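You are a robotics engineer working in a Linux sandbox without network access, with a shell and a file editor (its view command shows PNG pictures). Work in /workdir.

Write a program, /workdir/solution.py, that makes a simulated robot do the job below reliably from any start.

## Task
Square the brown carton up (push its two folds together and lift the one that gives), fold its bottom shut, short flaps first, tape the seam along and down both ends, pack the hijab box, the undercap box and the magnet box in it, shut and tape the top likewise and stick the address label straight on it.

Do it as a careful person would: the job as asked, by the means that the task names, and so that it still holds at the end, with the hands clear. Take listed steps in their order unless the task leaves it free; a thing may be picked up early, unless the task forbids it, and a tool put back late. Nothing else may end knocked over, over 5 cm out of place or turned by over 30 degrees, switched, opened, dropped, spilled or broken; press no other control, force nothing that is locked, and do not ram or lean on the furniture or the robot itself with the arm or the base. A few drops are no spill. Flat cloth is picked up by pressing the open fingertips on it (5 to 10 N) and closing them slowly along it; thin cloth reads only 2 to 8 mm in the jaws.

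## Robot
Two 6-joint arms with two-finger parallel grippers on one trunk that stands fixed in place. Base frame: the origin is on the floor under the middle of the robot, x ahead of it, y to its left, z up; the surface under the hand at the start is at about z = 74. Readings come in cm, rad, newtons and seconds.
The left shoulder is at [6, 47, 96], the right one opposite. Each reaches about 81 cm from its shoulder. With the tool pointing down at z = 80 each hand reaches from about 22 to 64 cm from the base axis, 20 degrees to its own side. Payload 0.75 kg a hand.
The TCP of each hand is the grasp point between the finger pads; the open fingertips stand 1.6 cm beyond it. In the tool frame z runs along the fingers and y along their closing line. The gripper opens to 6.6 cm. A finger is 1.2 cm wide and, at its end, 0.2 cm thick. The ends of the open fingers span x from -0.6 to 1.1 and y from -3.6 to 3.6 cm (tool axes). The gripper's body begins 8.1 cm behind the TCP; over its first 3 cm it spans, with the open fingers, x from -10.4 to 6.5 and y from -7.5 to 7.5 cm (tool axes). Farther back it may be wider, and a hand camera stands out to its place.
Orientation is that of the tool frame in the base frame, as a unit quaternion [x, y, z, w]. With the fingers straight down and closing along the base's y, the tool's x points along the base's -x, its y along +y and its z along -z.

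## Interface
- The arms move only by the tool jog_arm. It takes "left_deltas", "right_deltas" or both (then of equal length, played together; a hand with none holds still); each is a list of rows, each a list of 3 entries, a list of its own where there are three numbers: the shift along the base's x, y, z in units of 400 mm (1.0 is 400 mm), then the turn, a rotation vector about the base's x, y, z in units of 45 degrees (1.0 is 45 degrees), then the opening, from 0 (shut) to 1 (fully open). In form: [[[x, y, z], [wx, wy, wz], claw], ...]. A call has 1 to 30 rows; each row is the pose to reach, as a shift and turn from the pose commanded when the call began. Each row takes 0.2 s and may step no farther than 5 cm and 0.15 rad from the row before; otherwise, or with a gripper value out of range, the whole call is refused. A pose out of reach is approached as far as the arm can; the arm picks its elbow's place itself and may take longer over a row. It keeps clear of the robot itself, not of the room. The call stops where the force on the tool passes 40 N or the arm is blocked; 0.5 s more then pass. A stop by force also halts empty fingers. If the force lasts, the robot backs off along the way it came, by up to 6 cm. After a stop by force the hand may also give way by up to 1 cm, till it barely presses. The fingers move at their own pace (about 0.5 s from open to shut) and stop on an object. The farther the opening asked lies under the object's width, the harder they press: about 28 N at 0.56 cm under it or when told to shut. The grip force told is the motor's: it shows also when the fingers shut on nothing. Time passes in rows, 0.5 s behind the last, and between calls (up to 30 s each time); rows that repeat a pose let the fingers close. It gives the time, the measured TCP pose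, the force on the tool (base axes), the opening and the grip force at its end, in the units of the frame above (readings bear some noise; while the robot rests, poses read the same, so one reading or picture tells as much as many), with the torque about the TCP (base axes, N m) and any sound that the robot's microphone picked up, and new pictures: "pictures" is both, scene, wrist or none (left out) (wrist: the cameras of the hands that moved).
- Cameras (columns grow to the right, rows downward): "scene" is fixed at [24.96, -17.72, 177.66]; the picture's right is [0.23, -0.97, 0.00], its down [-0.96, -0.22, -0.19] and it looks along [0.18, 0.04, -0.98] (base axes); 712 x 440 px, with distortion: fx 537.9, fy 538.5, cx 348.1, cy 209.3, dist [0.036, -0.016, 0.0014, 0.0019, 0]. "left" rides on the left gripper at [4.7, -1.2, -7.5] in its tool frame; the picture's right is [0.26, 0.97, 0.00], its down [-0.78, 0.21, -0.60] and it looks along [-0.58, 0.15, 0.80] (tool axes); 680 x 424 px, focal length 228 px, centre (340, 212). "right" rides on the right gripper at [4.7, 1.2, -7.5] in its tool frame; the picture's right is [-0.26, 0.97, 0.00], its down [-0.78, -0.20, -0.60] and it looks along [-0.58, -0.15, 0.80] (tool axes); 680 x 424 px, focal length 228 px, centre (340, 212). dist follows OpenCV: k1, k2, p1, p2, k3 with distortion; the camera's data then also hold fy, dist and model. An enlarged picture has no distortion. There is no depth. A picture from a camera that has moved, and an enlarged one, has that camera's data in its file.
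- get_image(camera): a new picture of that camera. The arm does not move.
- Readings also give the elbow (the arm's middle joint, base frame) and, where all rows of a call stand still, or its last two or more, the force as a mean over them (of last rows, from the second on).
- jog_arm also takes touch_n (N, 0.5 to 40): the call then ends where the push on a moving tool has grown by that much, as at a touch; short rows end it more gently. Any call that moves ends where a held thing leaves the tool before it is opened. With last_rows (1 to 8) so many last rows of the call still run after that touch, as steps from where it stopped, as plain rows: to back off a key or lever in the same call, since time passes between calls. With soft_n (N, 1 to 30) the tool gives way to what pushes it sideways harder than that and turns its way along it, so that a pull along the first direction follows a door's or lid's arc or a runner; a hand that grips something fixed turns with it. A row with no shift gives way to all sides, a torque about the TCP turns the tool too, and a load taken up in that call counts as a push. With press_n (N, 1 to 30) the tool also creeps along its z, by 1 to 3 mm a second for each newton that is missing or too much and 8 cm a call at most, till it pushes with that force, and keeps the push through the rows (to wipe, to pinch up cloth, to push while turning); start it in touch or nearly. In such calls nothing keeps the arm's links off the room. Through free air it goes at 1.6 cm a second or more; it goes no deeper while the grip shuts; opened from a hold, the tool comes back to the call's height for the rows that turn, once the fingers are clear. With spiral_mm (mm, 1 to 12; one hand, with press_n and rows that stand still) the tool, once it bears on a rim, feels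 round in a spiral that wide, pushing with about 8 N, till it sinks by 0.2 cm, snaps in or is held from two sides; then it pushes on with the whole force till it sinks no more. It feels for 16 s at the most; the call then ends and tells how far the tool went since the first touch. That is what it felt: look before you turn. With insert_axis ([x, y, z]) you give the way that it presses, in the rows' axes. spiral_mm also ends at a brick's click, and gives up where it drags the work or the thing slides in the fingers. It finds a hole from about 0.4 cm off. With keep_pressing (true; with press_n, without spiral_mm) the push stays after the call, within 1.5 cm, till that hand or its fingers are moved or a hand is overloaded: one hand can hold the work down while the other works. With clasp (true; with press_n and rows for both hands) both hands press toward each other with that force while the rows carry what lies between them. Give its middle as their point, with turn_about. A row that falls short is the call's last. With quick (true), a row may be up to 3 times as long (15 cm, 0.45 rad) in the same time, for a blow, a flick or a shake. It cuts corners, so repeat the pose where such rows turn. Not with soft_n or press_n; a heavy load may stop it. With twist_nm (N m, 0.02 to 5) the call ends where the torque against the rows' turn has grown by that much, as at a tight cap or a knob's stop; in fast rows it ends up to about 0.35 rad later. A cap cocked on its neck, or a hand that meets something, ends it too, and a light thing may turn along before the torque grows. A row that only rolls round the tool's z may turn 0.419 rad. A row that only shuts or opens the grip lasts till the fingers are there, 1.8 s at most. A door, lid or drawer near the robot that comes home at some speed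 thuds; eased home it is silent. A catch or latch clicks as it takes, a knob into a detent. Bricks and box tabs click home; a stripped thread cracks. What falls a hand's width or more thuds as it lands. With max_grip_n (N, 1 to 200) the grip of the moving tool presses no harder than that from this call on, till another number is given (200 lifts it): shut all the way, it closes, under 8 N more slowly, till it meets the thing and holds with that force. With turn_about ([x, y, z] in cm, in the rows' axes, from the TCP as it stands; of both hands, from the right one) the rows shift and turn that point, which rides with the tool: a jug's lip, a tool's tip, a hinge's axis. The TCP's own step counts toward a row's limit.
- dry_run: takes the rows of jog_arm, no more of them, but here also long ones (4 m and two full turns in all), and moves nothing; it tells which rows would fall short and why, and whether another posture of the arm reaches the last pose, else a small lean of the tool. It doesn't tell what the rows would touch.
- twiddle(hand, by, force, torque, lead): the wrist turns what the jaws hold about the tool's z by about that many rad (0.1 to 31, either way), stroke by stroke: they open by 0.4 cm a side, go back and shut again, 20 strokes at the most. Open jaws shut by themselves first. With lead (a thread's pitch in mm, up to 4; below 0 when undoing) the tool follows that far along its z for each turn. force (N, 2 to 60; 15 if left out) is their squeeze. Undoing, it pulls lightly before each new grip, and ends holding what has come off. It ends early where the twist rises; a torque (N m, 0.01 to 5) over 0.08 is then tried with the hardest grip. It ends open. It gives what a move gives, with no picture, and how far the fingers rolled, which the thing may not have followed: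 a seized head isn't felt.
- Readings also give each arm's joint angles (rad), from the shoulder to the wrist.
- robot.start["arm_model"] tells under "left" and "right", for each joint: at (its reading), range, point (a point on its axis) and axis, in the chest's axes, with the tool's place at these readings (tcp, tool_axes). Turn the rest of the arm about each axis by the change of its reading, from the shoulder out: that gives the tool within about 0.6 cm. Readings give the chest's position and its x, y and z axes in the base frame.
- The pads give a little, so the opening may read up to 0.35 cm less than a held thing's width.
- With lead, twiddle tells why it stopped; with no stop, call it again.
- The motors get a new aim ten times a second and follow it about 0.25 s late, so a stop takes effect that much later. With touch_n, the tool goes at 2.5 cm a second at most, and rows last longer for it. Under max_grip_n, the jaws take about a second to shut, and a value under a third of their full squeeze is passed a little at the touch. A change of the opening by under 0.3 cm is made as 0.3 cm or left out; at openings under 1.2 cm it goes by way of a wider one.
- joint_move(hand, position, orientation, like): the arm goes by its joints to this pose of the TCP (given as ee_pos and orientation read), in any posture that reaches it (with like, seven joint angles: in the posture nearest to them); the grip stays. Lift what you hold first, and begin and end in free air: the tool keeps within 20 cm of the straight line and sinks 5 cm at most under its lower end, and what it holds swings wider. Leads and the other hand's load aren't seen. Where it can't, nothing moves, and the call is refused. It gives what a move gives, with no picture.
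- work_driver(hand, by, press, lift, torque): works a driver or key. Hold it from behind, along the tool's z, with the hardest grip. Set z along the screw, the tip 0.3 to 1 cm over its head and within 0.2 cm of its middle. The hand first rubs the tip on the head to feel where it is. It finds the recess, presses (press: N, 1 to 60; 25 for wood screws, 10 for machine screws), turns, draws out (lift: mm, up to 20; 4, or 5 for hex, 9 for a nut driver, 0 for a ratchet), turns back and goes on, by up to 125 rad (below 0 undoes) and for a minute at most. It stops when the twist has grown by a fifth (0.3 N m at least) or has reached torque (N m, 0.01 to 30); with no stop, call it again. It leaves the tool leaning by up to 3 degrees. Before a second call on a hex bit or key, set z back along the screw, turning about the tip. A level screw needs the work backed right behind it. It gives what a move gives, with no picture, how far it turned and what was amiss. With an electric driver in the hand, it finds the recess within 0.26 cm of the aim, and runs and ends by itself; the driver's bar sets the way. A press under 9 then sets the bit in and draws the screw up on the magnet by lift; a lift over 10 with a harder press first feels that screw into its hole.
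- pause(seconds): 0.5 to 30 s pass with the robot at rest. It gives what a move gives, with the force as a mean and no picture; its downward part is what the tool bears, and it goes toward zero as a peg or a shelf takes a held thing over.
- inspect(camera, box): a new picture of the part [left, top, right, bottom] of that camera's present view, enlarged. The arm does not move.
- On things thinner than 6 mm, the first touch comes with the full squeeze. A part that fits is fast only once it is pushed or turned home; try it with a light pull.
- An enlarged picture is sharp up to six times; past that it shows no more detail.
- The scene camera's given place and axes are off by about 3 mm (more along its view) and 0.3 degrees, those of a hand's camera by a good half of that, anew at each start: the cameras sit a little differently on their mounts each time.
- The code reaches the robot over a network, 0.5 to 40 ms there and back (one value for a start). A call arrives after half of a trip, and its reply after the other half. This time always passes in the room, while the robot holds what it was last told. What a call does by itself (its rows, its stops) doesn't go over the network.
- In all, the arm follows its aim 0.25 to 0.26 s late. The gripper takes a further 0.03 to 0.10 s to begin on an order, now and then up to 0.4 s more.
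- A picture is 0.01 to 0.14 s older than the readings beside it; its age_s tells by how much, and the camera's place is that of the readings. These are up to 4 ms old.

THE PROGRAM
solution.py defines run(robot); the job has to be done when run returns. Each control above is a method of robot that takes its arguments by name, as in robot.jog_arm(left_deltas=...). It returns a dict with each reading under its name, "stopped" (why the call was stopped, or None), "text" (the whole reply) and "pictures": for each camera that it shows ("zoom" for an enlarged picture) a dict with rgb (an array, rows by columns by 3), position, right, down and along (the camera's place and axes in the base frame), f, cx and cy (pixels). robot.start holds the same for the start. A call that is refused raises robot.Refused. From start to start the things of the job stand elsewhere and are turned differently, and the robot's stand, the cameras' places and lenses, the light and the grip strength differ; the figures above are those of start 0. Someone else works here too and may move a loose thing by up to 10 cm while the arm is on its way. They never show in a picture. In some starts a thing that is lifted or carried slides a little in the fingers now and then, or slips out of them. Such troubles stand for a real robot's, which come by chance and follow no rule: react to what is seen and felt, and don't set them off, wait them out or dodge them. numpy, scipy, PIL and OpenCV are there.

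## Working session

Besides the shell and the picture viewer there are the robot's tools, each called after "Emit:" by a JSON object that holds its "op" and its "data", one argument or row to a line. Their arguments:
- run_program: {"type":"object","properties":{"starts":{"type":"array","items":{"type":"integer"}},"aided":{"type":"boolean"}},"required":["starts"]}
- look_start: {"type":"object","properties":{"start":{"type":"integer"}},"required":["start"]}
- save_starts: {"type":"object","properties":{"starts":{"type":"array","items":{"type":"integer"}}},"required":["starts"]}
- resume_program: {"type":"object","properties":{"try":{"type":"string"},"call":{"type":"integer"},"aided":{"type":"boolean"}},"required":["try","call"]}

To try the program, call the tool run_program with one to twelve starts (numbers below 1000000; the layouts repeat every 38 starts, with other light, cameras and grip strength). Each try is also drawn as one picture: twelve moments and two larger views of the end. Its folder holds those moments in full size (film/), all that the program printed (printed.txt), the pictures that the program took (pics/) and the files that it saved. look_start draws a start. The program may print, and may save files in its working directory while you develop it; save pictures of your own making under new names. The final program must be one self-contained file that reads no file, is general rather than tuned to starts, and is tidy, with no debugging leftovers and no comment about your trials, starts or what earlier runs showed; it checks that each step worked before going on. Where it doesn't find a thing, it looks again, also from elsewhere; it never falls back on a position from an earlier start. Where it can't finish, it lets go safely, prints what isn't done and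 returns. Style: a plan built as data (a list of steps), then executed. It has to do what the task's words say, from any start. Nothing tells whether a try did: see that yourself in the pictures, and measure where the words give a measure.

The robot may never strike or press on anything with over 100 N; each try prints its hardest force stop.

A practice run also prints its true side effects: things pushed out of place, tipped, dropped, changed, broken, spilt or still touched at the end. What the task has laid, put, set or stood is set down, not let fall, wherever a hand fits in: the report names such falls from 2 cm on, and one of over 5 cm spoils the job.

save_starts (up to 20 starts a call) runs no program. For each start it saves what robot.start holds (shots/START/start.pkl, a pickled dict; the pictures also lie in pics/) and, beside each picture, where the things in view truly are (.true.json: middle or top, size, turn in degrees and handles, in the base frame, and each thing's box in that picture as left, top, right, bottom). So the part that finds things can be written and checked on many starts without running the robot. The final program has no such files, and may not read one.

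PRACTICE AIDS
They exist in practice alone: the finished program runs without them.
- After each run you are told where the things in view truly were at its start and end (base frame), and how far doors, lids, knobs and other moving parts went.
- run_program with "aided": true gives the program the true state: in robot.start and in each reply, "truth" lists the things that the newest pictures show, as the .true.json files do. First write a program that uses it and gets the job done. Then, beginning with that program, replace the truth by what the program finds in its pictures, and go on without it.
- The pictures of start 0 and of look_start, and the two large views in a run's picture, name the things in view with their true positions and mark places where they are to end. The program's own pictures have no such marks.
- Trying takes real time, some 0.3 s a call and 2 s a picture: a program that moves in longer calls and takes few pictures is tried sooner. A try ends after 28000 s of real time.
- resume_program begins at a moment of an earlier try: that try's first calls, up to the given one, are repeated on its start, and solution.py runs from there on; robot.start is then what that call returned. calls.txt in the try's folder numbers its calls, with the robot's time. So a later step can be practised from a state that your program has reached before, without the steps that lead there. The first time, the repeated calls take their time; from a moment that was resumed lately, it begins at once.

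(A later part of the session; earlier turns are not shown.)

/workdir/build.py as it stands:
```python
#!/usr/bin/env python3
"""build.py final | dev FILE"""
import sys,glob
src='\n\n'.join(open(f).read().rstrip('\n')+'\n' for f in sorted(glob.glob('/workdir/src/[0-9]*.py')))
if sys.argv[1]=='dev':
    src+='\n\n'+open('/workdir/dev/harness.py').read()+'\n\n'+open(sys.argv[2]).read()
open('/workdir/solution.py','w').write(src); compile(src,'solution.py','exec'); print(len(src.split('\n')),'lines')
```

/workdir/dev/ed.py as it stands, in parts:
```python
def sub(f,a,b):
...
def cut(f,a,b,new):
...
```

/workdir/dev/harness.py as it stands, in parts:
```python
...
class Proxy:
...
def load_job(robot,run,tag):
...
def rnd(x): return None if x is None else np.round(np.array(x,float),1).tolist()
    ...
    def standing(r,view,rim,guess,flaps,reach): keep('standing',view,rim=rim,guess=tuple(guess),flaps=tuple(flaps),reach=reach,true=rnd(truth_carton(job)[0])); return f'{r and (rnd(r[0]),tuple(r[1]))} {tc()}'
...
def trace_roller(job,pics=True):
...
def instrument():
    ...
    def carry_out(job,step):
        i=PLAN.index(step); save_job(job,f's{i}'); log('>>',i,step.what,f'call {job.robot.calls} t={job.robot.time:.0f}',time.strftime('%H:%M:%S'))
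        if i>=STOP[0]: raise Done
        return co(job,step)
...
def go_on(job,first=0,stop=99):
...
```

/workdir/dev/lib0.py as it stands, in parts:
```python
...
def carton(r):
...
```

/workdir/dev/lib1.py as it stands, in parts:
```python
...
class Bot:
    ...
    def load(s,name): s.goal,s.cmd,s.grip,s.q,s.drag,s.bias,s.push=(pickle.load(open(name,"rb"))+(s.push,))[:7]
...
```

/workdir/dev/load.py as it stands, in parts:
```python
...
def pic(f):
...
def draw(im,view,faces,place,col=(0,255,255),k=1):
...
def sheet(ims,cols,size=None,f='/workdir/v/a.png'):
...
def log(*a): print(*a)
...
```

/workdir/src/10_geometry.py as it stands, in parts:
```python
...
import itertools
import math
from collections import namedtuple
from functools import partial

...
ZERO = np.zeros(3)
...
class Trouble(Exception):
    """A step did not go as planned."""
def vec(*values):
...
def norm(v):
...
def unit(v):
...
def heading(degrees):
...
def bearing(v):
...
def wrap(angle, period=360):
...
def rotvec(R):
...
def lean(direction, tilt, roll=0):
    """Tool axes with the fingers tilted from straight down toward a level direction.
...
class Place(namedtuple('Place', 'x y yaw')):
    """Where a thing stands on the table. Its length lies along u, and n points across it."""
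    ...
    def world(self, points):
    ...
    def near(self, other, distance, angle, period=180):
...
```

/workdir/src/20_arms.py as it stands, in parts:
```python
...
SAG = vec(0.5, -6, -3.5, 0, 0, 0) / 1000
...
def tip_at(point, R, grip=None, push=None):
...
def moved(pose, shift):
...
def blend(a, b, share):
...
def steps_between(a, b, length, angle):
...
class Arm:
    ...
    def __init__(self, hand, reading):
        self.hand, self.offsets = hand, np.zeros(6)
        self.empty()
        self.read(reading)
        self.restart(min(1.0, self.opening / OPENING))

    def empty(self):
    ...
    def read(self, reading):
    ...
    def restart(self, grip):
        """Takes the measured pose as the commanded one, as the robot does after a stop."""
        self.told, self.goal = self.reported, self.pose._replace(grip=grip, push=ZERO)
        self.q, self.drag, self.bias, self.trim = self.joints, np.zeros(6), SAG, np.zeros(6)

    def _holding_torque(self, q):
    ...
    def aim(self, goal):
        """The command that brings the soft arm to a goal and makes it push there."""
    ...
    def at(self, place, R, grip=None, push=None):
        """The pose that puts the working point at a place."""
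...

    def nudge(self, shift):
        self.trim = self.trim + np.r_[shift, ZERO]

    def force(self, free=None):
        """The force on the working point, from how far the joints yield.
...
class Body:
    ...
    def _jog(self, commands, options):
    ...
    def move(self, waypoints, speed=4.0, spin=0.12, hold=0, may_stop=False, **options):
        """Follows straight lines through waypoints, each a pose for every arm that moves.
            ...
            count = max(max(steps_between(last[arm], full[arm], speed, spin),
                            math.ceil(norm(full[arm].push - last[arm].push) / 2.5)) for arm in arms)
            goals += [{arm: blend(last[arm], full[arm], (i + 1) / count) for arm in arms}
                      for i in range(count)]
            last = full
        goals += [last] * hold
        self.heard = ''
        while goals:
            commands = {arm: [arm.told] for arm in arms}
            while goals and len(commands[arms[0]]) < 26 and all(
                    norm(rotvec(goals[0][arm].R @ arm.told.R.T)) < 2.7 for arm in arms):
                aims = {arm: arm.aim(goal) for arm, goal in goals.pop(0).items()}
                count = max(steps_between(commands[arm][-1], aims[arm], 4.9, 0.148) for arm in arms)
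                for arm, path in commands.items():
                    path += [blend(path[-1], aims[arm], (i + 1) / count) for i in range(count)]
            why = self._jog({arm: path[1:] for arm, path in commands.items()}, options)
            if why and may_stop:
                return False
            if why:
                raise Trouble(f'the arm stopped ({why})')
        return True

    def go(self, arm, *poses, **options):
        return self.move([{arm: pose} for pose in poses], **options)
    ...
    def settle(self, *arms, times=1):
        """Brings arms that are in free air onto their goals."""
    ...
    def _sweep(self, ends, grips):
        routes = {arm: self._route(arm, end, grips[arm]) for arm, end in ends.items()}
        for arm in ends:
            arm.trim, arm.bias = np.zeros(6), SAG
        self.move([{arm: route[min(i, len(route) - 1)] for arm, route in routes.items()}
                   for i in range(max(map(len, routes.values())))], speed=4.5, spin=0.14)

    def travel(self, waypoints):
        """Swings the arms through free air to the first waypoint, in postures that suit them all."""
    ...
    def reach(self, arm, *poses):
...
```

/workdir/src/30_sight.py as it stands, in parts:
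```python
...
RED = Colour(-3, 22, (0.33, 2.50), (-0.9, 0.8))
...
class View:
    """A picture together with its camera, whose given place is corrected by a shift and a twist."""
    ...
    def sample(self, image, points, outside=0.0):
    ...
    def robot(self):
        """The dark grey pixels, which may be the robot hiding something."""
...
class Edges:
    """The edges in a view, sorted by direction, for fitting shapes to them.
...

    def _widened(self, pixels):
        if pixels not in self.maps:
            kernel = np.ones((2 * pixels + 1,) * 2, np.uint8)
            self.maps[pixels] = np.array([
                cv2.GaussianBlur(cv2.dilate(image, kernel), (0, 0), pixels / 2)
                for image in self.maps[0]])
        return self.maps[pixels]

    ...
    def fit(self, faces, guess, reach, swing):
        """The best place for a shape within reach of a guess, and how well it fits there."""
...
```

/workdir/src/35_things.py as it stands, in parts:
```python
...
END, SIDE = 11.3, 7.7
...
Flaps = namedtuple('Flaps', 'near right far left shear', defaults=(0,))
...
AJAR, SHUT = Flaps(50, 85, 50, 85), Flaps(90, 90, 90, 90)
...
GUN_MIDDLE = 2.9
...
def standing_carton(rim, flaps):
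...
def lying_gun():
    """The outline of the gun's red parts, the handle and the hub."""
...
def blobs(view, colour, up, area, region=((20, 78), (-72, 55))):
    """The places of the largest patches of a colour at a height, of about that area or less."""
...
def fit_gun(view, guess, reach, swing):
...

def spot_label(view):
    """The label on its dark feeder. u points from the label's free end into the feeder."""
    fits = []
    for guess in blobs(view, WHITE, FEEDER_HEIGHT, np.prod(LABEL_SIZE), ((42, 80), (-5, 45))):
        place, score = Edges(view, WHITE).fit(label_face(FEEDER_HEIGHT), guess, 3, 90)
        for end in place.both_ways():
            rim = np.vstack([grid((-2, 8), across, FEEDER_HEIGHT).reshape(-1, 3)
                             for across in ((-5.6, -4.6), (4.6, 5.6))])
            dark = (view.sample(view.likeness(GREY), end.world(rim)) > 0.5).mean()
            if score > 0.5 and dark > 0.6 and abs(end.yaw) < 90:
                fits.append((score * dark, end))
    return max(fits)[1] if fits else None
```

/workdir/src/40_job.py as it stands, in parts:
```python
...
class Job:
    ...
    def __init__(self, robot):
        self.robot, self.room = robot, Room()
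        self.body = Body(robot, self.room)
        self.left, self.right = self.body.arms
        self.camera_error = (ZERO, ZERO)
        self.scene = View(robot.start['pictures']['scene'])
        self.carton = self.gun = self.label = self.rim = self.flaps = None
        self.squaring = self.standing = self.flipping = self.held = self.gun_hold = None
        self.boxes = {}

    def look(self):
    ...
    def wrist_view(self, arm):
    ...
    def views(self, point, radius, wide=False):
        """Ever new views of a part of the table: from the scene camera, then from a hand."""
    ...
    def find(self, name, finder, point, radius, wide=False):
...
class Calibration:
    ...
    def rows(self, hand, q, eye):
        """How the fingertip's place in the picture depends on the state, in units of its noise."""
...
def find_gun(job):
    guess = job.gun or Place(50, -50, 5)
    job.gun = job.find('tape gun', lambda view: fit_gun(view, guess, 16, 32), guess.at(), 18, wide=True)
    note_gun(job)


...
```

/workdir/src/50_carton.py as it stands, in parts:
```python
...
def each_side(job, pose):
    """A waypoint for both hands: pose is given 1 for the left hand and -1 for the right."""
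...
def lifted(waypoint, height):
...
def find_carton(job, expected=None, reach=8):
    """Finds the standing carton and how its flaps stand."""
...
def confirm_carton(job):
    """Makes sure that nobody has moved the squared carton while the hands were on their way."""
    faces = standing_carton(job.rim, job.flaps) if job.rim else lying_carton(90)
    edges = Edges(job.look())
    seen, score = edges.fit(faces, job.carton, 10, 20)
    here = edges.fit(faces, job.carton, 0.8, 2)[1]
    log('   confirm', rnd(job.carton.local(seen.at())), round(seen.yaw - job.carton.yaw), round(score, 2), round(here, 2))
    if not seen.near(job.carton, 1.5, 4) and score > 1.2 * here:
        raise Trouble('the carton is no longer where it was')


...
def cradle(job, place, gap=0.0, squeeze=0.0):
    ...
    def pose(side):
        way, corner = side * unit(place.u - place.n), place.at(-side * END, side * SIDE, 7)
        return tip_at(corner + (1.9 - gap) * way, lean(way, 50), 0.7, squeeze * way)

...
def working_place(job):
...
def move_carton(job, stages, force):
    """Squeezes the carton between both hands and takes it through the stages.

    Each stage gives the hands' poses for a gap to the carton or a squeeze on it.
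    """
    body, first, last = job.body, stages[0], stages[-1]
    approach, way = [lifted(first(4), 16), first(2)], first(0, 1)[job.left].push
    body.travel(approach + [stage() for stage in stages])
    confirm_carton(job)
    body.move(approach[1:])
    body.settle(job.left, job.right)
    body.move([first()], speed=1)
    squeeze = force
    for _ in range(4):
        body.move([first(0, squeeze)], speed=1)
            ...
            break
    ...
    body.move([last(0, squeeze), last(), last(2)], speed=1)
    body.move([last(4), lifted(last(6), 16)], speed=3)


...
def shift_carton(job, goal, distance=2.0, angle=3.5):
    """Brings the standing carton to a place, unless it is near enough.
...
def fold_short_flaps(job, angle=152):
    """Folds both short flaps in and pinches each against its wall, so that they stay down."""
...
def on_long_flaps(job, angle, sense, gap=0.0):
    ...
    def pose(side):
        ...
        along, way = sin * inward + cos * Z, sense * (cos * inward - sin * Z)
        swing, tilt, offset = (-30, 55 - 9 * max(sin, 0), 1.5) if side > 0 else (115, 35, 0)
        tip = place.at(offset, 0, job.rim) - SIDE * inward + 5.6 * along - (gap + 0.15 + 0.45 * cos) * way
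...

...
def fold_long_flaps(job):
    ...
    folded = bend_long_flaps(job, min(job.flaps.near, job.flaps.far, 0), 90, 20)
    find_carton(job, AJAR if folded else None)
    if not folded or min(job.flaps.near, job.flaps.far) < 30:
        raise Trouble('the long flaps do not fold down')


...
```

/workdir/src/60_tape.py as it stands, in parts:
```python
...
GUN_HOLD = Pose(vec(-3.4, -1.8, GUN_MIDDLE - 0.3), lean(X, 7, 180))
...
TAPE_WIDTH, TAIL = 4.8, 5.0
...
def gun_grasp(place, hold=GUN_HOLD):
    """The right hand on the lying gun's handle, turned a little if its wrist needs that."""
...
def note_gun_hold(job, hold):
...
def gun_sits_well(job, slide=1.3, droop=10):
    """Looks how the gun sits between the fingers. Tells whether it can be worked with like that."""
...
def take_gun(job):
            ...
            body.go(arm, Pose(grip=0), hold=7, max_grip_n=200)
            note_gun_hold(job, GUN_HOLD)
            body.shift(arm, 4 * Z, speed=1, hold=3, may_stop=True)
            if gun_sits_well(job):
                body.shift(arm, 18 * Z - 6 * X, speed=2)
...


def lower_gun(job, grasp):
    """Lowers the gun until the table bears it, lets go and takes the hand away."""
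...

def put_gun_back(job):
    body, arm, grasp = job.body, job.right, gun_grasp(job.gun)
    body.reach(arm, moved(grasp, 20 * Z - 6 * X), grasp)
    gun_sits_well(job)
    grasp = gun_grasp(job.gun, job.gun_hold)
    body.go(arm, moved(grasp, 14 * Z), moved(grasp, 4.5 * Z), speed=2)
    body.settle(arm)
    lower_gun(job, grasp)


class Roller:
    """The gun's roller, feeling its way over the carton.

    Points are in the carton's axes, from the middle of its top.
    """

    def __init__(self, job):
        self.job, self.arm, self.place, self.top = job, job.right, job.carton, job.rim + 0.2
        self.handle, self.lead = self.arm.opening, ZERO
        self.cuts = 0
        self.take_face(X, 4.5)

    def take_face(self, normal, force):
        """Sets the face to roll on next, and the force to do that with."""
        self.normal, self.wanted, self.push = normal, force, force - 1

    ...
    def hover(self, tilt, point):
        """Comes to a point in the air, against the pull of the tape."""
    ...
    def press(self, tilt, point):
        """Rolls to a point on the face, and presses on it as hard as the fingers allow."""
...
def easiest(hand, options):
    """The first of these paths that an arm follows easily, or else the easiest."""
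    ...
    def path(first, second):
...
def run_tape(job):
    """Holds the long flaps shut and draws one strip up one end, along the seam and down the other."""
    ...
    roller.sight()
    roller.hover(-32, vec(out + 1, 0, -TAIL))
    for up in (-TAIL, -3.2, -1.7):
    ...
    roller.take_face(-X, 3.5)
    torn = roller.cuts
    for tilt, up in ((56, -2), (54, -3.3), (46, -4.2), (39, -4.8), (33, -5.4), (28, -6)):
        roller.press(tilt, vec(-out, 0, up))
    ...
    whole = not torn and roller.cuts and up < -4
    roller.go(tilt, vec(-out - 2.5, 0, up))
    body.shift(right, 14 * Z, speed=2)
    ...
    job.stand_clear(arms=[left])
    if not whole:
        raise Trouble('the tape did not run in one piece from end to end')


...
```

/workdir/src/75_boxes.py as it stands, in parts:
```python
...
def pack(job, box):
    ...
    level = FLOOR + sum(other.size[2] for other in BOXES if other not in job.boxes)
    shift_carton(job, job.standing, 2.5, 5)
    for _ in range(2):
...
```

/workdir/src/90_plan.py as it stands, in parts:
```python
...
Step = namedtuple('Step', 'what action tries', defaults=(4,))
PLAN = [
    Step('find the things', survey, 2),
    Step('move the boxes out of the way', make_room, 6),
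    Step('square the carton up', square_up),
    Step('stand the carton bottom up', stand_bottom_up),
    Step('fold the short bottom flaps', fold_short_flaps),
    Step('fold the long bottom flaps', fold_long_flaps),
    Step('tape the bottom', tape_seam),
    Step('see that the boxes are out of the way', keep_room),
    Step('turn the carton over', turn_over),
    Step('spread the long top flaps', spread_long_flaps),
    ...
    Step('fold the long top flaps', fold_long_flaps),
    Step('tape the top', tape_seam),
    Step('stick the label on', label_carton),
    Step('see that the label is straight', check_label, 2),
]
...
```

```bash
cd /workdir; for s in 1 2 3 4; do echo == $s; ./lg 116_start$s 130 | grep -E "confirm|XX" | tr '\n' ';' | sed 's/   confirm//g' | cut -c1-1500; echo; done; grep -n "scene" runs/116_start2/calls.txt | sed -n 1,40p | cut -c1-90; cat dev/load.py
```

```text
== 1
 [-0.2 0.3 0] 1 0.66 0.66; [-0.4 0.1 0] 0 0.57 0.56; [0 0.2 0] 0 0.7 0.7; [0.2 0.1 0] 1 0.69 0.69;XX call 247 Trouble(the tape did not run in one piece from end to end) run_tape:2001 < tape_seam:2018; [-0 0.1 0] 1 0.63 0.63;XX call 326 Trouble(the tape did not run in one piece from end to end) run_tape:2001 < tape_seam:2018; [0 0.1 0] 0 0.64 0.64; [-0 0.1 0] 0 0.78 0.79; [-0.1 -0.2 0] 0 0.71 0.71; [0.1 -0.2 0] 1 0.63 0.63; [0 0 0] 0 0.5 0.51; [0.1 0.1 0] 0 0.5 0.51; [0.1 -0.2 0] 0 0.59 0.6; [0.1 -0 0] 0 0.62 0.62; [0.1 -0 0] 0 0.67 0.67; [0 0.1 0] 0 0.77 0.75; [0.2 -0.1 0] 0 0.65 0.65; [0.4 0 0] 1 0.63 0.64;XX call 668 Trouble(the tape did not run in one piece from end to end) run_tape:2001 < tape_seam:2018; [0 0.1 0] 0 0.63 0.64; [0 0 0] -1 0.62 0.62; [0.1 0.1 0] -1 0.64 0.64; [0 0.1 0] -1 0.63 0.63;XX call 731 Trouble(the carton does not come to its place) shift_carton:1635 < tape_seam:2016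; [0 0.1 0] 0 0.63 0.63; [-0.1 0.1 0] 0 0.65 0.65; [-0 0.1 0] 0 0.65 0.65; [-0 0.1 0] 0 0.66 0.66;XX call 781 Trouble(the carton does not come to its place) shift_carton:1635 < tape_seam:2016; [0.2 0 0] -1 0.64 0.65; [0.1 0 0] 0 0.65 0.65; [0 0.1 0] -1 0.64 0.64; [-0.1 0 0] -2 0.65 0.65;XX call 831 Trouble(the carton does not come to its place) shift_carton:1635 < tape_seam:2016;

== 2
 [-0.4 0.3 0] 0 0.5 0.5; [0.2 0.5 0] 2 0.59 0.59; [0 0.3 0] 0 0.66 0.65; [-3.4 -0.3 0] 2 0.55 0.46;XX call 222 Trouble(the carton is no longer where it was) confirm_carton:1338 < run_tape:1965 < tape_seam:2018; [-6.6 0.1 0] 0 0.57 0.48;XX call 256 Trouble(the carton is no longer where it was) confirm_carton:1338 < run_tape:1965 < tape_seam:2018; [-3.1 0.1 0] 2 0.55 0.49; [0.3 0 0] 0 0.68 0.7;XX call 371 Trouble(the hands do not get hold of the carton) move_carton:1590 < carry_carton:1598 < shift_carton:1633 < turn_over:; [0.2 -0 0] 2 0.73 0.73; [-0.1 0.1 0] 0 0.65 0.64; [-0.1 -0.3 0] 0 0.52 0.53; [-0 0.2 0] -2 0.52 0.52; [-0.1 0.2 0] -1 0.68 0.68;XX call 439 Trouble(the arm stopped (stopped in row 5 (right hand): F40)) move:421 < move_carton:1578 < shift_carton:1630 < pack:2; [-0 -0.1 0] 0 0.51 0.51; [-0.1 0 0] 1 0.55 0.55; [-0.1 -0 0] 1 0.57 0.56; [0.1 -0.1 0] 0 0.68 0.68; [0 0.2 0] 1 0.79 0.79;XX call 548 Trouble(the long flaps do not fold down) fold_long_flaps:1743; [-0.1 0.1 0] 0 0.77 0.76;XX call 554 Trouble(the arm stopped (stopped in row 5 (left hand): F40)) move:421 < move_carton:1578 < shift_carton:1630 < fold_lo; [0 0.1 0] 0 0.78 0.78;XX call 572 Trouble(the hands do not get hold of the carton) move_carton:1590 < shift_carton:1630 < fold_long_flaps:1739; [0.2 0.1 0] 0 0.8 0.8;XX call 590 Trouble(the hands do not get hold of the carton) move_carton:1590 < shift_carton:1630 < fold_long_flaps:1739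;

== 3
 [0.5 -0 0] 2 0.66 0.66; [0.1 0 0] -1 0.59 0.59; [0 0.3 0] 0 0.68 0.68; [0.1 -0 0] 1 0.61 0.62; [-6.2 -0.1 0] 0 0.52 0.49;XX call 303 Trouble(the arm stopped (stopped (right hand): the held thing left the tool)) flip_wrist:472 < travel:513 < reach:521 ;XX call 316 Trouble(the tape gun is not to be seen) find:1128 < find_gun:1239 < take_gun:1803 < tape_seam:2017;XX call 331 Trouble(the tape gun is not to be seen) find:1128 < find_gun:1239 < take_gun:1803 < tape_seam:2017;XX call 346 Trouble(the tape gun is not to be seen) find:1128 < find_gun:1239 < take_gun:1803 < tape_seam:2017;

== 4
 [0.9 0.1 0] -1 0.61 0.61; [0.1 0.1 0] 0 0.61 0.61; [-0.1 0 0] -1 0.75 0.75; [-0 -0.1 0] 1 0.72 0.72; [-0.2 0.1 0] 0 0.69 0.67; [0.2 -0 0] 0 0.75 0.75; [-2.2 -9.3 0] -18 0.69 0.65; [-0.1 0 0] 0 0.62 0.62;XX call 314 Trouble(the arm stopped (stopped in row 6 (right hand): the held thing left the tool)) move:421 < move_carton:1592 < s; [0.2 -0 0] 0 0.57 0.57; [-0 -0 0] 0 0.56 0.57; [-0.1 0.2 0] -1 0.56 0.56; [-0.2 0.2 0] -1 0.57 0.59; [0.1 0 0] 0 0.64 0.64; [-0.1 -0.2 0] 0 0.73 0.73; [0.2 -0.1 0] 0 0.57 0.57;XX call 491 Trouble(the tape did not run in one piece from end to end) run_tape:2001 < tape_seam:2018; [-0.4 -0 0] 0 0.58 0.58;XX call 564 Trouble(the tape did not run in one piece from end to end) run_tape:2001 < tape_seam:2018; [0.2 0.1 0] 1 0.58 0.58;XX call 637 Trouble(the tape did not run in one piece from end to end) run_tape:2001 < tape_seam:2018; [-0.1 -0 0] 0 0.6 0.6;XX call 679 Trouble(the arm stopped (stopped in row 1 (right hand): the held thing left the tool)) move:421 < _sweep:495 < travel:;

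import glob,pickle,json,sys
import numpy as np
np.set_printoptions(precision=2, suppress=True, linewidth=160)
for _f in sorted(glob.glob('/workdir/src/[0-9]*.py')): exec(compile(open(_f).read(),_f,'exec'))
from PIL import Image
sys.path.insert(0,'/workdir/dev')
from layouts import get,things
def start(s): return pickle.load(open(f'/workdir/shots/{s}/start.pkl','rb'))
def pic(f):
    c=json.load(open(f[:-4]+'.json')); c['rgb']=np.array(Image.open(f).convert('RGB')); return c
def draw(im,view,faces,place,col=(0,255,255),k=1):
    p,_=outline(faces,place.local(view.eye),300)
    for u,v in view.project(place.world(p))*k:
        if 0<=u<im.shape[1]-1 and 0<=v<im.shape[0]-1: im[int(v+.5),int(u+.5)]=col
def sheet(ims,cols,size=None,f='/workdir/v/a.png'):
    size=size or ims[0].shape[1::-1]; ims=[cv2.resize(i if i.ndim==3 else np.dstack([i]*3),size,interpolation=cv2.INTER_AREA) for i in ims]
    ims+=[0*ims[0]]*(-len(ims)%cols); Image.fromarray(np.vstack([np.hstack(ims[i:i+cols]) for i in range(0,len(ims),cols)])).save(f)
def log(*a): print(*a)
def tucked():
    o={}
    for d in sorted(glob.glob('/workdir/runs/06[79]*')+glob.glob('/workdir/runs/070*')):
        o[int(d.split('start')[1])]=sorted(glob.glob(d+'/pics/*scene.png'))[1]
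    return o
def ortho(v,pts): return np.dstack([v.sample(v.rgb[...,k].astype(np.float32),pts) for k in range(3)]).astype(np.uint8)[::-1,::-1]
```

```bash
cd /workdir; ls runs/116_start2 runs/116_start2/views | head -40; ls runs/116_start2/pics | grep scene | tr '\n' ' '; head -c 600 runs/116_start2/calls.txt; cat runs/116_start2/pics/$(ls runs/116_start2/pics | grep scene.json | tail -1) | head -c 900
```

```text
runs/116_start2:
calls.txt
film
film.png
log.txt
pics
printed.txt
solution.py
state_s0.pkl
state_s1.pkl
state_s10.pkl
state_s11.pkl
state_s12.pkl
state_s13.pkl
state_s14.pkl
state_s2.pkl
state_s3.pkl
state_s4.pkl
state_s5.pkl
state_s6.pkl
state_s7.pkl
state_s8.pkl
state_s9.pkl
views

runs/116_start2/views:
0148_lying.pkl
0158_lying.pkl
0159_lying.pkl
0175_standing.pkl
0176_standing.pkl
0187_standing.pkl
0188_standing.pkl
0206_standing.pkl
0207_standing.pkl
0241_standing.pkl
0275_standing.pkl
0352_standing.pkl
0359_standing.pkl
0375_standing.pkl
000_scene.json 000_scene.png 002_scene.json 002_scene.png 063_scene.json 063_scene.png 066_scene.json 066_scene.png 068_scene.json 068_scene.png 069_scene.json 069_scene.png 070_scene.json 070_scene.png 071_scene.json 071_scene.png 073_scene.json 073_scene.png 075_scene.json 075_scene.png 077_scene.json 077_scene.png 079_scene.json 079_scene.png 138_scene.json 138_scene.png 139_scene.json 139_scene.png 141_scene.json 141_scene.png 142_scene.json 142_scene.png 145_scene.json 145_scene.png 150_scene.json 150_scene.png 154_scene.json 154_scene.png 188_scene.json 188_scene.png 205_scene.json 205_scene.png 218_scene.json 218_scene.png 238_scene.json 238_scene.png 252_scene.json 252_scene.png 274_scene.json 274_scene.png 288_scene.json 288_scene.png 310_scene.json 310_scene.png 323_scene.json 323_scene.png 390_scene.json 390_scene.png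 391_scene.json 391_scene.png 393_scene.json 393_scene.png 398_scene.json 398_scene.png 414_scene.json 414_scene.png 429_scene.json 429_scene.png 445_scene.json 445_scene.png 458_scene.json 458_scene.png 474_scene.json 474_scene.png 481_scene.json 481_scene.png 493_scene.json 493_scene.png 505_scene.json 505_scene.png 517_scene.json 517_scene.png 528_scene.json 528_scene.png 540_scene.json 540_scene.png 552_scene.json 552_scene.png 564_scene.json 564_scene.png 589_scene.json 589_scene.png 600_scene.json 600_scene.png 618_scene.json 618_scene.png 1 2.9 s jog_arm
2 2.9 s get_image
3 5.7 s jog_arm
4 7.1 s joint_move
5 10.7 s jog_arm
6 11.4 s jog_arm
7 11.4 s inspect
8 15.4 s jog_arm
9 16.8 s joint_move
10 20.7 s jog_arm
11 21.4 s jog_arm
12 21.4 s inspect
13 25.5 s jog_arm
14 26.9 s joint_move
15 29.9 s jog_arm
16 30.6 s jog_arm
17 30.6 s inspect
18 33.8 s jog_arm
19 35.1 s joint_move
20 39.1 s jog_arm
21 39.8 s jog_arm
22 39.8 s inspect
23 44.0 s jog_arm
24 45.5 s joint_move
25 48.2 s jog_arm
26 48.9 s jog_arm
27 48.9 s inspect
28 52.0 s jog_arm
29 53.2 s joint_move
30 56.2 s jog_arm
31 59.0 s jog_arm
32 60.4 s joint_move
33 63.1 s jog_{"position": [27.87, 5.25, 177.69], "right": [-0.8433, -0.5375, 0.0], "down": [-0.5298, 0.8312, -0.1684], "along": [0.0905, -0.142, -0.9857], "f": 421.0, "cx": 348.1, "cy": 209.3, "fy": 421.5, "dist": [0.036, -0.016, 0.0014, 0.0019, 0], "model": "radial", "age_s": 0.023}
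```

```bash
cd /workdir; cat > dev/t60.py <<'E'
from load import *
import re,os,ast
def cases(pats):
    out=[]
    for d in [d for p in pats for d in sorted(glob.glob(f'/workdir/runs/{p}*'))]:
        calls=[int(l.split()[0]) for l in open(d+'/calls.txt') if l.split()[-1] in('get_image','inspect')]
        pics=[f for f in sorted(glob.glob(d+'/pics/*.png'),key=lambda f:int(os.path.basename(f).split('_')[0])) if not os.path.basename(f).startswith('000')]
        assert len(calls)==len(pics),(len(calls),len(pics))
        st=sorted(glob.glob(d+'/views/*standing.pkl')); lines=[l for l in open(d+'/log.txt') if 'fit_standing_carton' in l]
        job=None
        for k,(f,l) in enumerate(zip(st,lines)):
            c=int(os.path.basename(f)[:4]); nxt=int(os.path.basename(st[k+1])[:4]) if k+1<len(st) else c+30
            m=re.search(r'fit_standing_carton (\(.*\)) TRUE',l)
            if not m: continue
            pl,fl=ast.literal_eval(m.group(1)); v=pickle.load(open(f,'rb'))
            for cc,p in zip(calls,pics):
                if c<cc<nxt and p.endswith('scene.png'):
                    P=pic(p); out.append(dict(name=f'{os.path.basename(d)}:{cc}',pic=P,shift=v['eye']-np.array(P['position']),place=Place(*pl),flaps=Flaps(*fl),rim=v['rim']))
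    return out
if __name__=='__main__':
    C=cases(['116']); print(len(C)); ims=[]
    for c in C:
        v=View(c['pic'],c['shift']); faces=standing_carton(c['rim'],c['flaps']); r=[]
        for masked in (0,1):
            e=Edges(v)
            if masked: e.maps[0]=e.maps[0]*(1-cv2.dilate(v.robot(),np.ones((7,7))))
            seen,score=e.fit(faces,c['place'],10,20); here=e.fit(faces,c['place'],0.8,2)[1]
            r.append((not seen.near(c['place'],1.5,4),round(score,2),round(here,2)))
        if r[0][0] or r[1][0]:
            print(c['name'],r); im=v.rgb.copy(); draw(im,v,faces,c['place']); ims+=[im,(255*v.robot()).astype(np.uint8)]
    sheet(ims[:12],4,(445,275))
E
cd dev; time python t60.py
```

```text
102
116_start1:502 [(False, 0.52, 0.52), (True, 0.29, 0.29)]
116_start2:222 [(True, 0.57, 0.44), (False, 0.28, 0.28)]
116_start2:256 [(True, 0.57, 0.47), (False, 0.28, 0.28)]
116_start2:290 [(True, 0.55, 0.49), (False, 0.28, 0.27)]
116_start3:261 [(True, 0.52, 0.49), (False, 0.38, 0.39)]
116_start4:290 [(True, 0.69, 0.65), (False, 0.65, 0.65)]
real	4m15.382s
user	4m12.048s
sys	0m2.402s
```

View /workdir/v/a.png

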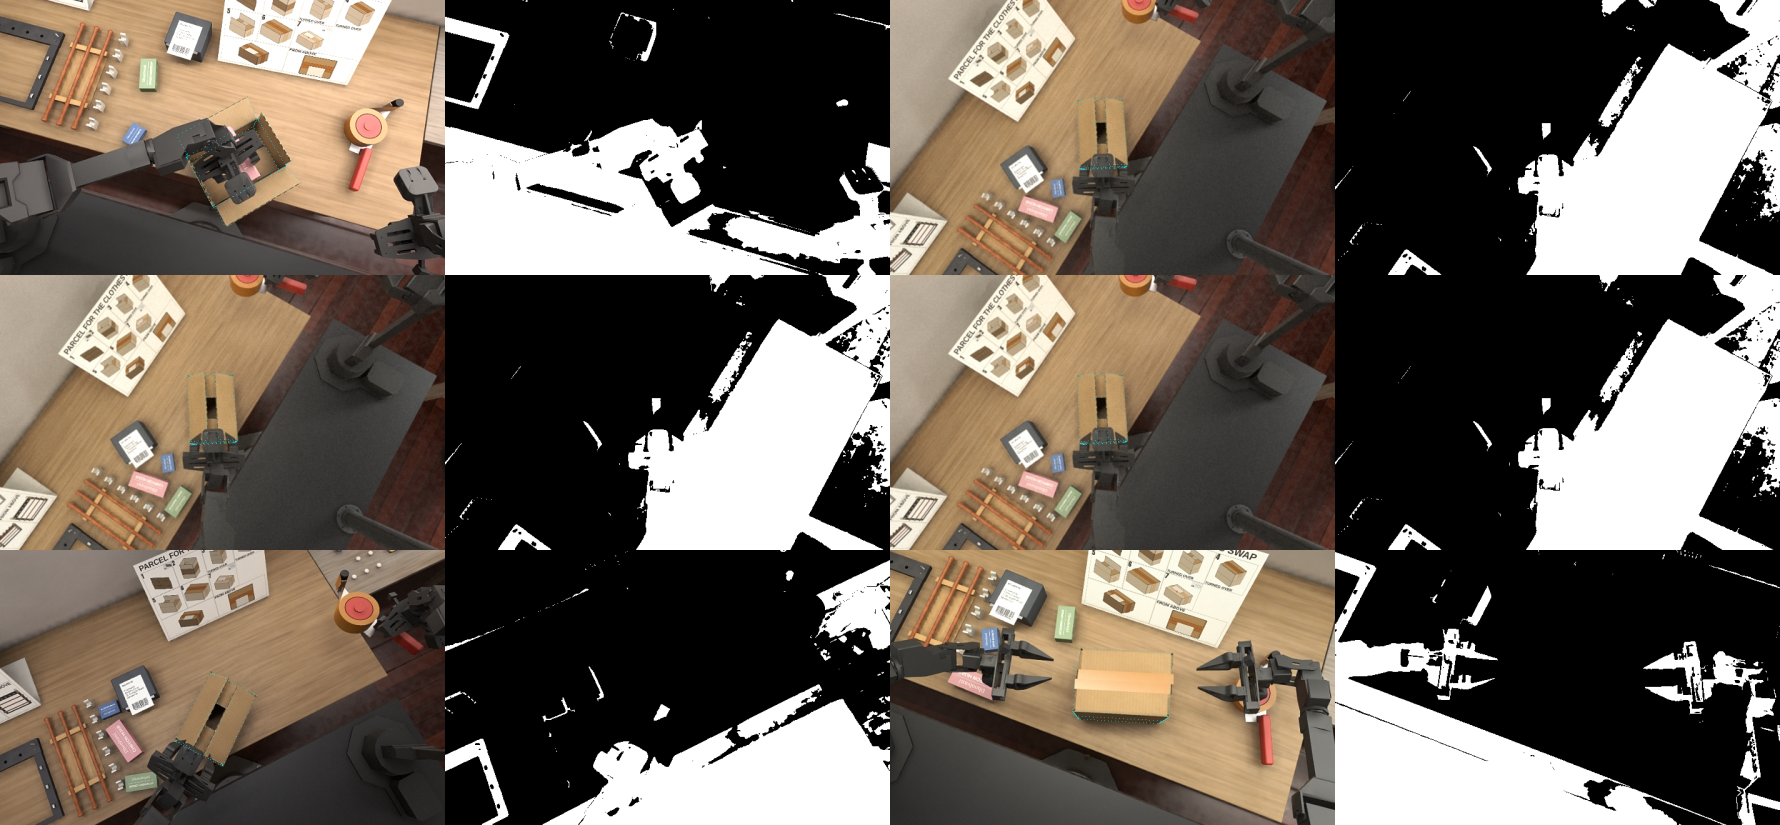

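```bash
cd /workdir; for s in 1 4; do ./lg 116_start$s 150 | grep -A3 -E "XX.*(one piece)" | grep stand; done; ./lg 116_start2 170 | sed -n '/>> 8/,/>> 11/p' | grep -v "^   go" | head -40; grep -n "label_carton\|SHUT" src/*.py | cut -c1-140
```

```text
   stand ([37.4 -5.3 -53.9] (36 90 54 90 0)) TRUE [37.2 -5.8 -54] {rbf: 92 fbf: 90 rw: 90 bbf: 90 ftf: 1 lw: 90} (86.6 90)
   stand ([37.6 -5.6 -54.1] (36 90 54 90 0)) TRUE [37.3 -6 -54] {rbf: 92 fbf: 90 rw: 90 bbf: 90 ftf: 1 lw: 90} (86.6 90)
   stand ([37.3 -4.5 -45.6] (78 90 78 90 0)) TRUE [37.4 -4.5 -46] {btf: 90 rtf: 90 bw: 90 rw: 90} (79.2 90)
   stand ([36.7 -5 -47.7] (36 90 54 85 0)) TRUE [36.4 -4.7 -47] {btf: 90 rtf: 91 bw: 92 rw: 88} (79.2 90)
   stand ([36.8 -5.2 -47.5] (36 90 54 85 0)) TRUE [36.5 -4.9 -47] {btf: 90 rtf: 91 bw: 92 rw: 88} (79.2 90)
   stand ([36.9 -5.3 -46.9] (36 90 54 85 0)) TRUE [36.7 -5.2 -47] {btf: 90 rtf: 91 bw: 92 rw: 88} (79.2 90)
>> 8 turn the carton over call 358 t=660
   stand ([37.3 -5.5 -55.1] (90 90 90 90 0)) TRUE [36.9 -5.5 -54] {rbf: 91 fbf: 90 rw: 88 bbf: 90} (86.6 90)
   confirm [0.3 0 0] 0 0.68 0.7
XX call 371 Trouble(the hands do not get hold of the carton) move_carton:1590 < carry_carton:1598 < shift_carton:1633 < turn_over:1641
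   stand ([37.3 -5.5 -55.4] (90 90 90 90 0)) TRUE [36.8 -5.4 -54] {rbf: 91 fbf: 90 rw: 88} (86.6 90)
   confirm [0.2 -0 0] 2 0.73 0.73
   stand ([42.6 -7.3 -71.5] (90 90 90 90 0)) TRUE [42 -6.8 -73] {rbf: 91 rw: 88 fbf: 90} (86.6 90)
   confirm [-0.1 0.1 0] 0 0.65 0.64
   stand ([42.4 -7.1 -73.3] (-6 0 0 0 0)) TRUE [42 -6.9 -74] {rtf: 0 btf: 1 rw: 88} (79.2 90)
>> 9 spread the long top flaps call 404 t=752
   stand ([42.2 -7.1 -73] (-6 0 0 0 0)) TRUE [42 -6.9 -74] {rtf: 0 btf: 1 rw: 88} (79.2 90)
   confirm [-0.1 -0.3 0] 0 0.52 0.53
   stand ([37.1 -4.2 -47.5] (0 0 0 0 0)) TRUE [37 -4 -48] {btf: 1} (79.2 90)
   confirm [-0 0.2 0] -2 0.52 0.52
   stand ([36.1 -5.2 -43.6] (-42 0 -54 0 0)) TRUE [35.9 -4.9 -45] {btf: -41 bw: 92} (79.2 90)
>> 10 pack the hijab box call 435 t=820
   stand ([36.1 -5.1 -43.6] (-42 0 -48 0 0)) TRUE [35.9 -4.9 -45] {btf: -41 bw: 92} (79.2 90)
   confirm [-0.1 0.2 0] -1 0.68 0.68
   !! call 439 stopped in row 5 (right hand): F40 
XX call 439 Trouble(the arm stopped (stopped in row 5 (right hand): F40)) move:421 < move_carton:1578 < shift_carton:1630 < pack:2332
   stand ([38.2 -3.4 -44.3] (-72 0 -48 0 0)) TRUE [37.9 -3.1 -45] {btf: -75} (79.2 90)
   look_closely hijab box [43.1 28.9 -164.6] exp [43.1 28.7 -165.1] TRUE ([42.8 28.9 75.9] 14 0)
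   confirm [-0 -0.1 0] 0 0.51 0.51
   hold_now slid [0.3 -0 -0.3] [0 -0.5 0] open 5.38
   packed [-0.4 -0.1 0] -1
>> 11 pack the undercap box call 466 t=888
src/35_things.py:26:AJAR, SHUT = Flaps(50, 85, 50, 85), Flaps(90, 90, 90, 90)
src/35_things.py:56:    if flaps == SHUT:
src/35_things.py:141:    for name in () if expected == SHUT else ('near', 'far', 'right', 'left'):
src/50_carton.py:358:    job.rim, job.flaps, goal = BOTTOM_UP, SHUT, job.flipping
src/60_tape.py:268:    find_carton(job, SHUT)
src/80_label.py:110:def label_carton(job):
src/90_plan.py:22:    Step('stick the label on', label_carton),
```

```bash
cd /workdir; cp -r src src_bak5; cd dev; cat ed.py; python - <<'E'
from ed import *
# masked confirm
sub('30_sight.py','''    def _widened(self, pixels):''','''    def without_robot(self):
        self.maps = {0: self.maps[0] * (1 - cv2.dilate(self.view.robot(), np.ones((7, 7))))}
        return self

    def _widened(self, pixels):''')
sub('50_carton.py','edges = Edges(job.look())\n','edges = Edges(job.look()).without_robot()\n')
sub('50_carton.py','score > 1.2 * here','score > 1.15 * here')
# cradle
sub('50_carton.py','''        return tip_at(corner + (1.9 - gap) * way, lean(way, 50), 0.7, squeeze * way)''',
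'''        return tip_at(corner + (1.9 - gap) * way, lean(way, 50), 0.7, squeeze * unit(place.at(up=7) - corner))''')
sub('50_carton.py','''    approach, way = [lifted(first(4), 16), first(2)], first(0, 1)[job.left].push
''','''    spread = job.rim and min(job.flaps.near, job.flaps.far) < -15
    approach = [lifted(first(9), 12), first(9), first(2)] if spread else [lifted(first(4), 16), first(2)]
    retreat = [last(9), lifted(last(9), 12)] if spread else [last(4), lifted(last(6), 16)]
    way = first(0, 1)[job.left].push
''')
sub('50_carton.py','''    body.move([last(4), lifted(last(6), 16)], speed=3)''','''    body.move(retreat, speed=3, may_stop=True)''')
sub('50_carton.py','''(-30, 55 - 9 * max(sin, 0), 1.5) if side > 0''','''(-30, 55 - 9 * max(sin, 0), 0.9 + 0.6 * sense) if side > 0''')
sub('50_carton.py','''    find_carton(job, AJAR if folded else None)
    if not folded or''','''    find_carton(job, AJAR if folded else None)
    if not folded and max(job.flaps.near, job.flaps.far) < 15:
        fold_short_flaps(job)
    if not folded or''')
sub('75_boxes.py','shift_carton(job, job.standing, 2.5, 5)','shift_carton(job, job.standing, 2.5, 7)')
# phantom stops
sub('20_arms.py','''        self.empty()
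        self.read(reading)''','''        self.empty()
        self.relax()
        self.read(reading)''')
sub('20_arms.py','''        self.q, self.drag, self.bias, self.trim = self.joints, np.zeros(6), SAG, np.zeros(6)
''','''        self.q, self.drag = self.joints, np.zeros(6)

    def relax(self):
        """Forgets the corrections that were made to the commands."""
        self.bias, self.trim = SAG, np.zeros(6)
''')
sub('20_arms.py','''            arm.trim, arm.bias = np.zeros(6), SAG
        self.move''','''            arm.relax()
        self.move''')
sub('20_arms.py','''    def nudge(self, shift):
        self.trim = self.trim + np.r_[shift, ZERO]

''','')
cut('20_arms.py','''            commands = {arm: [arm.told] for arm in arms}
''','''        return True

    def go(''','''            commands, rows = {arm: [arm.told] for arm in arms}, []
            while goals and len(rows) < 25 and all(
                    norm(rotvec(goals[0][arm].R @ arm.told.R.T)) < 2.7 for arm in arms):
                aims = {arm: arm.aim(goal) for arm, goal in goals[0].items()}
                count = max(steps_between(commands[arm][-1], aims[arm], 4.9, 0.148) for arm in arms)
                rows += [goals.pop(0)] * count
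                for arm, path in commands.items():
                    path += [blend(path[-1], aims[arm], (i + 1) / count) for i in range(count)]
            why = self._jog({arm: path[1:] for arm, path in commands.items()}, options)
            lost = re.search(r'row (\\d+) \\((\\w+) hand\\): the held thing left', why or '')
            if lost and not len(getattr(self, lost[2]).extent):
                # The open fingers have only come off something that they touched.
                goals = rows[int(lost[1]) - 1:] + goals
            elif why and may_stop:
                return False
            elif why:
                raise Trouble(f'the arm stopped ({why})')
''')
sub('10_geometry.py','import math\n','import math\nimport re\n')
# gun
sub('40_job.py','self.held = self.gun_hold = None\n','self.held = self.gun_hold = self.gun_home = None\n')
sub('40_job.py','''    job.gun = job.find('tape gun', lambda view: fit_gun(view, guess, 16, 32), guess.at(), 18, wide=True)
''','''    job.gun = job.find('tape gun', lambda view: fit_gun(view, guess, 16, 32) or spot_gun(view),
                       guess.at(), 18, wide=True)
''')
sub('35_things.py','''def spot_label(view):''','''def spot_gun(view):
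    """The gun wherever it lies on the robot's right, and whichever way it is turned."""
    edges = Edges(view, RED)
    fits = [edges.fit(lying_gun(), patch, 11, 180)
            for patch in blobs(view, RED, 2 * GUN_MIDDLE, 40, ((22, 72), (-78, 5)))]
    place, score = max(fits, key=lambda fit: fit[1], default=(None, 0))
    return place._replace(yaw=wrap(place.yaw)) if score > 0.5 else None


def spot_label(view):''')
sub('60_tape.py','''            note_gun_hold(job, GUN_HOLD)
''','''            note_gun_hold(job, GUN_HOLD)
            job.gun_home = job.gun_home or job.gun
''')
cut('60_tape.py','def put_gun_back(job):','class Roller:','''def put_gun_back(job):
    """Lays the gun down where it was taken from."""
    body, arm, grasp = job.body, job.right, gun_grasp(job.gun_home)
    body.reach(arm, moved(grasp, 20 * Z - 6 * X), grasp)
    gun_sits_well(job)
    grasp = gun_grasp(job.gun_home, job.gun_hold)
    body.go(arm, moved(grasp, 14 * Z), moved(grasp, 4.5 * Z), speed=2)
    body.settle(arm)
    job.gun = job.gun_home
    lower_gun(job, grasp)


def tidy_gun_away(job):
    """Sees to it that the gun lies where it was taken from."""
    for _ in range(3):
        find_gun(job)
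        if job.gun.near(job.gun_home, 3, 15, 360):
            job.gun_home = None
            return
        take_gun(job)
        put_gun_back(job)
    raise Trouble('the tape gun is not back in its place')


''')
sub('60_tape.py','roller.hover(-32, vec(out + 1, 0, -TAIL))','roller.hover(-32, vec(out + 2.2, 0, -TAIL))')
cut('60_tape.py','    torn = roller.cuts\n','    roller.go(tilt, vec(-out - 2.5','''    cuts = roller.cuts
    for tilt, up in ((56, -2), (54, -3.3), (46, -4.2), (39, -4.8), (33, -5.4), (28, -6)):
        roller.press(tilt, vec(-out, 0, up))
        if roller.cuts > cuts:
            break
''')
s=open('/workdir/src/60_tape.py').read()
s=s[:s.index('    if not whole:')]+'''    job.flaps = SHUT


def shows_tape(view, place, line, beside):
    """Whether points on a line, and that far beside it, differ from the bare card as tape does."""
    def colours(across):
        points = place.world(line + across * Y)
        return np.stack([view.sample(view.log[..., channel], points) for channel in range(3)], axis=1)

    def covered(side):
        middle, bare = colours(side * beside), colours(side * 5.5)
        return (np.linalg.norm(middle - bare, axis=1) > 0.08) & (middle[:, 0] > bare[:, 0] - 0.3)

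    log('   tape', [rnd(100 * (colours(beside * side) - colours(5.5 * side))[::3]) for side in (1,)], [covered(side).mean() for side in (1, -1)])
    return all(covered(side).mean() > 0.85 for side in (1, -1))


def tape_down_ends(job):
    """Looks at both end walls with the hands' cameras. Tells whether tape runs down them."""
    place = job.carton

    def looking(side):
        ways = [heading(bearing(side * place.u) + swing) for swing in (0, 20, -20, 40, -40)]
        return easiest('left' if side > 0 else 'right', [
            [tip_at(place.at(-side * END, 0, job.rim + 5) - 7 * way, lean(way, 30), 1)] for way in ways])[0]

    job.body.travel([each_side(job, looking)])
    job.body.settle(job.left, job.right)
    return all([shows_tape(job.wrist_view(arm), place,
                           np.linspace((along, 0, job.rim - 1), (along, 0, job.rim - 2.8), 8), 0)
                for arm, along in ((job.left, -END), (job.right, END))])


def is_taped(job):
    find_carton(job)
    seam = np.linspace((1 - END, 0, job.rim + 0.2), (END - 1, 0, job.rim + 0.2), 22)
    return (any(shows_tape(view, job.carton, seam, 0.8) for view in job.views(job.carton.at(up=job.rim), 13))
            and tape_down_ends(job))


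def tape_seam(job):
    if job.flaps == SHUT and is_taped(job):
        return
    job.flaps = AJAR
    shift_carton(job, working_place(job), 2, 3)
    take_gun(job)
    run_tape(job)
    put_gun_back(job)
    if not is_taped(job):
        raise Trouble('the tape does not cover the seam and both ends')
'''
open('/workdir/src/60_tape.py','w').write(s)
sub('90_plan.py','''    Step('tape the bottom', tape_seam),
''','''    Step('tape the bottom', tape_seam),
    Step('see that the tape gun is back', tidy_gun_away, 2),
''')
sub('90_plan.py','''    Step('tape the top', tape_seam),
''','''    Step('tape the top', tape_seam),
    Step('see that the tape gun is back', tidy_gun_away, 2),
''')
E
grep -n "nudge" ../src/*.py; grep -h "held thing" ../runs/1*/log.txt | grep '!!' | sed -E 's/call [0-9]+//; s/row [0-9]+/row N/' | cut -c1-110 | sort | uniq -c
```

```text
def sub(f,a,b):
    f='/workdir/src/'+f; s=open(f).read(); assert s.count(a)==1,(f,a,s.count(a)); open(f,'w').write(s.replace(a,b))
def cut(f,a,b,new):
    f='/workdir/src/'+f; s=open(f).read(); i=s.index(a); j=s.index(b,i) if b else len(s); open(f,'w').write(s[:i]+new+s[j:])
      2    !!  stopped (right hand): the held thing left the tool; the commanded pose is now the measured one heard: t
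      5    !!  stopped in row N (left hand): the held thing left the tool; the commanded pose is now the measured one 
      6    !!  stopped in row N (right hand): the held thing left the tool; the commanded pose is now the measured one
```

```bash
cd /workdir; sed -i 's/i=PLAN.index(step);/i=[k for k,s in enumerate(PLAN) if s is step][0];/' dev/harness.py; cat > dev/r5.py <<E
def run(robot):
    job=load_job(robot,'116_start4','s15'); trace_roller(job,False); job.gun_home=None
    PLAN[16]=PLAN[16]._replace(tries=1)
    go_on(job,16,99)
E
python build.py dev dev/r5.py
```

```text
2825 lines
```

Emit:
{"op": "resume_program", "data": {
  "try": "116_start4",
  "call": 438,
  "aided": true
}}

```text
start 4: the program ran to its end; ended at 1004 s after 85 calls; force stops 0; side effects: none; picture: runs/121_start4/film.png
truly, at the start (base frame, cm): brown carton middle [46.0, -6.6, 74.2], turned -78.0 degrees; hijab box middle [39.3, 20.2, 75.9], turned -77.0 degrees; brown carton inside top [41.6, -7.6, 81.8], turned -78.0 degrees; undercap box middle [55.9, 15.4, 75.7], turned -165.0 degrees; magnet box middle [43.9, 33.8, 75.3], turned 28.0 degrees; address label middle [54.8, 30.6, 81.5], turned -94.0 degrees; brown carton left bottom flap middle [36.9, -5.0, 74.8], turned to 0.0 degrees (shut 90.0, open 0.0); brown carton front bottom flap middle [37.3, -8.5, 74.2], turned to 0.0 degrees (shut 90.0, open 0.0); brown carton left wall middle [45.2, -3.2, 74.8], turned to 2.0 degrees (shut 90.0, open 0.0); brown carton back bottom flap middle [40.4, -23.2, 75.1], turned to 0.0 degrees (shut 90.0, open 0.0); brown carton back wall middle [49.1, -21.3, 75.1], turned to 178.0 degrees (shut 90.0, open 0.0); brown carton left top flap middle [53.5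, -1.4, 74.8], turned to 0.0 degrees (shut 90.0, open 0.0); brown carton front top flap middle [54.7, -4.8, 74.2], turned to 0.0 degrees (shut 90.0, open 0.0); rung bracket middle [32.5, 40.5, 76.1], turned -94.0 degrees; rung bracket middle [38.3, 40.5, 76.1], turned -90.0 degrees; brown carton back top flap middle [57.8, -19.4, 75.1], turned to 0.0 degrees (shut 90.0, open 0.0)
truly, at the end (base frame, cm): brown carton middle [41.9, 0.4, 79.2], turned -47.0 degrees; address label middle [54.8, 30.6, 81.5], turned -94.0 degrees; rung bracket middle [32.5, 40.5, 76.1], turned -94.0 degrees; rung bracket middle [38.3, 40.5, 76.1], turned -90.0 degrees; rung bracket middle [44.1, 40.5, 76.1], turned -86.0 degrees; rung middle [46.5, 45.7, 75.9], turned 0.0 degrees; rung bracket middle [49.9, 40.5, 76.1], turned -94.0 degrees; rung middle [46.5, 50.5, 75.9], turned 0.0 degrees; red tape gun middle [52.1, -42.6, 76.9], turned 21.0 degrees; rung rest middle [46.5, 50.5, 75.0], turned -90.0 degrees; rung middle [46.5, 55.3, 75.9], turned 0.0 degrees; rung bracket middle [55.7, 40.5, 76.1], turned -90.0 degrees; label feeder middle [57.4, 30.5, 77.7], turned -94.0 degrees; brown carton left top flap middle [31.6, 0.4, 83.9], turned to 89.9 degrees (shut 90.0, open 0.0); brown carton left wall middle [28.9, 3.1, 79.2], turned to 87.5 degrees (shut 90.0, open 0.0)
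truly, parts that move: brown carton left bottom flap turns from 90 (shut) to 0 (open) degrees: 0 at the start, 0 to 0 on the way, 0 at the end; brown carton front bottom flap turns from 90 (shut) to 0 (open) degrees: 0 at the start, 0 to 90 on the way, 90 at the end; brown carton left wall turns from 90 (shut) to 0 (open) degrees: 2 at the start, 2 to 87.5 on the way, 87.5 at the end; brown carton back bottom flap turns from 90 (shut) to 0 (open) degrees: 0 at the start, 0 to 0 on the way, 0 at the end; brown carton back wall turns from 90 (shut) to 0 (open) degrees: 178 at the start, 92.5 to 178 on the way, 92.5 at the end; brown carton left top flap turns from 90 (shut) to 0 (open) degrees: 0 at the start, 0 to 90.2 on the way, 89.9 at the end; brown carton front top flap turns from 90 (shut) to 0 (open) degrees: 0 at the start, 0 to 90.2 on the way, 90.2 at the end; brown carton back top flap turns from 90 (shut) to 0 (open) degrees: 0 at the start, 0 to 90.3 on the way, 90.1 at the end
Trying to tape the top: the tape does not cover the seam and both ends.
UNDONE tape the top
```

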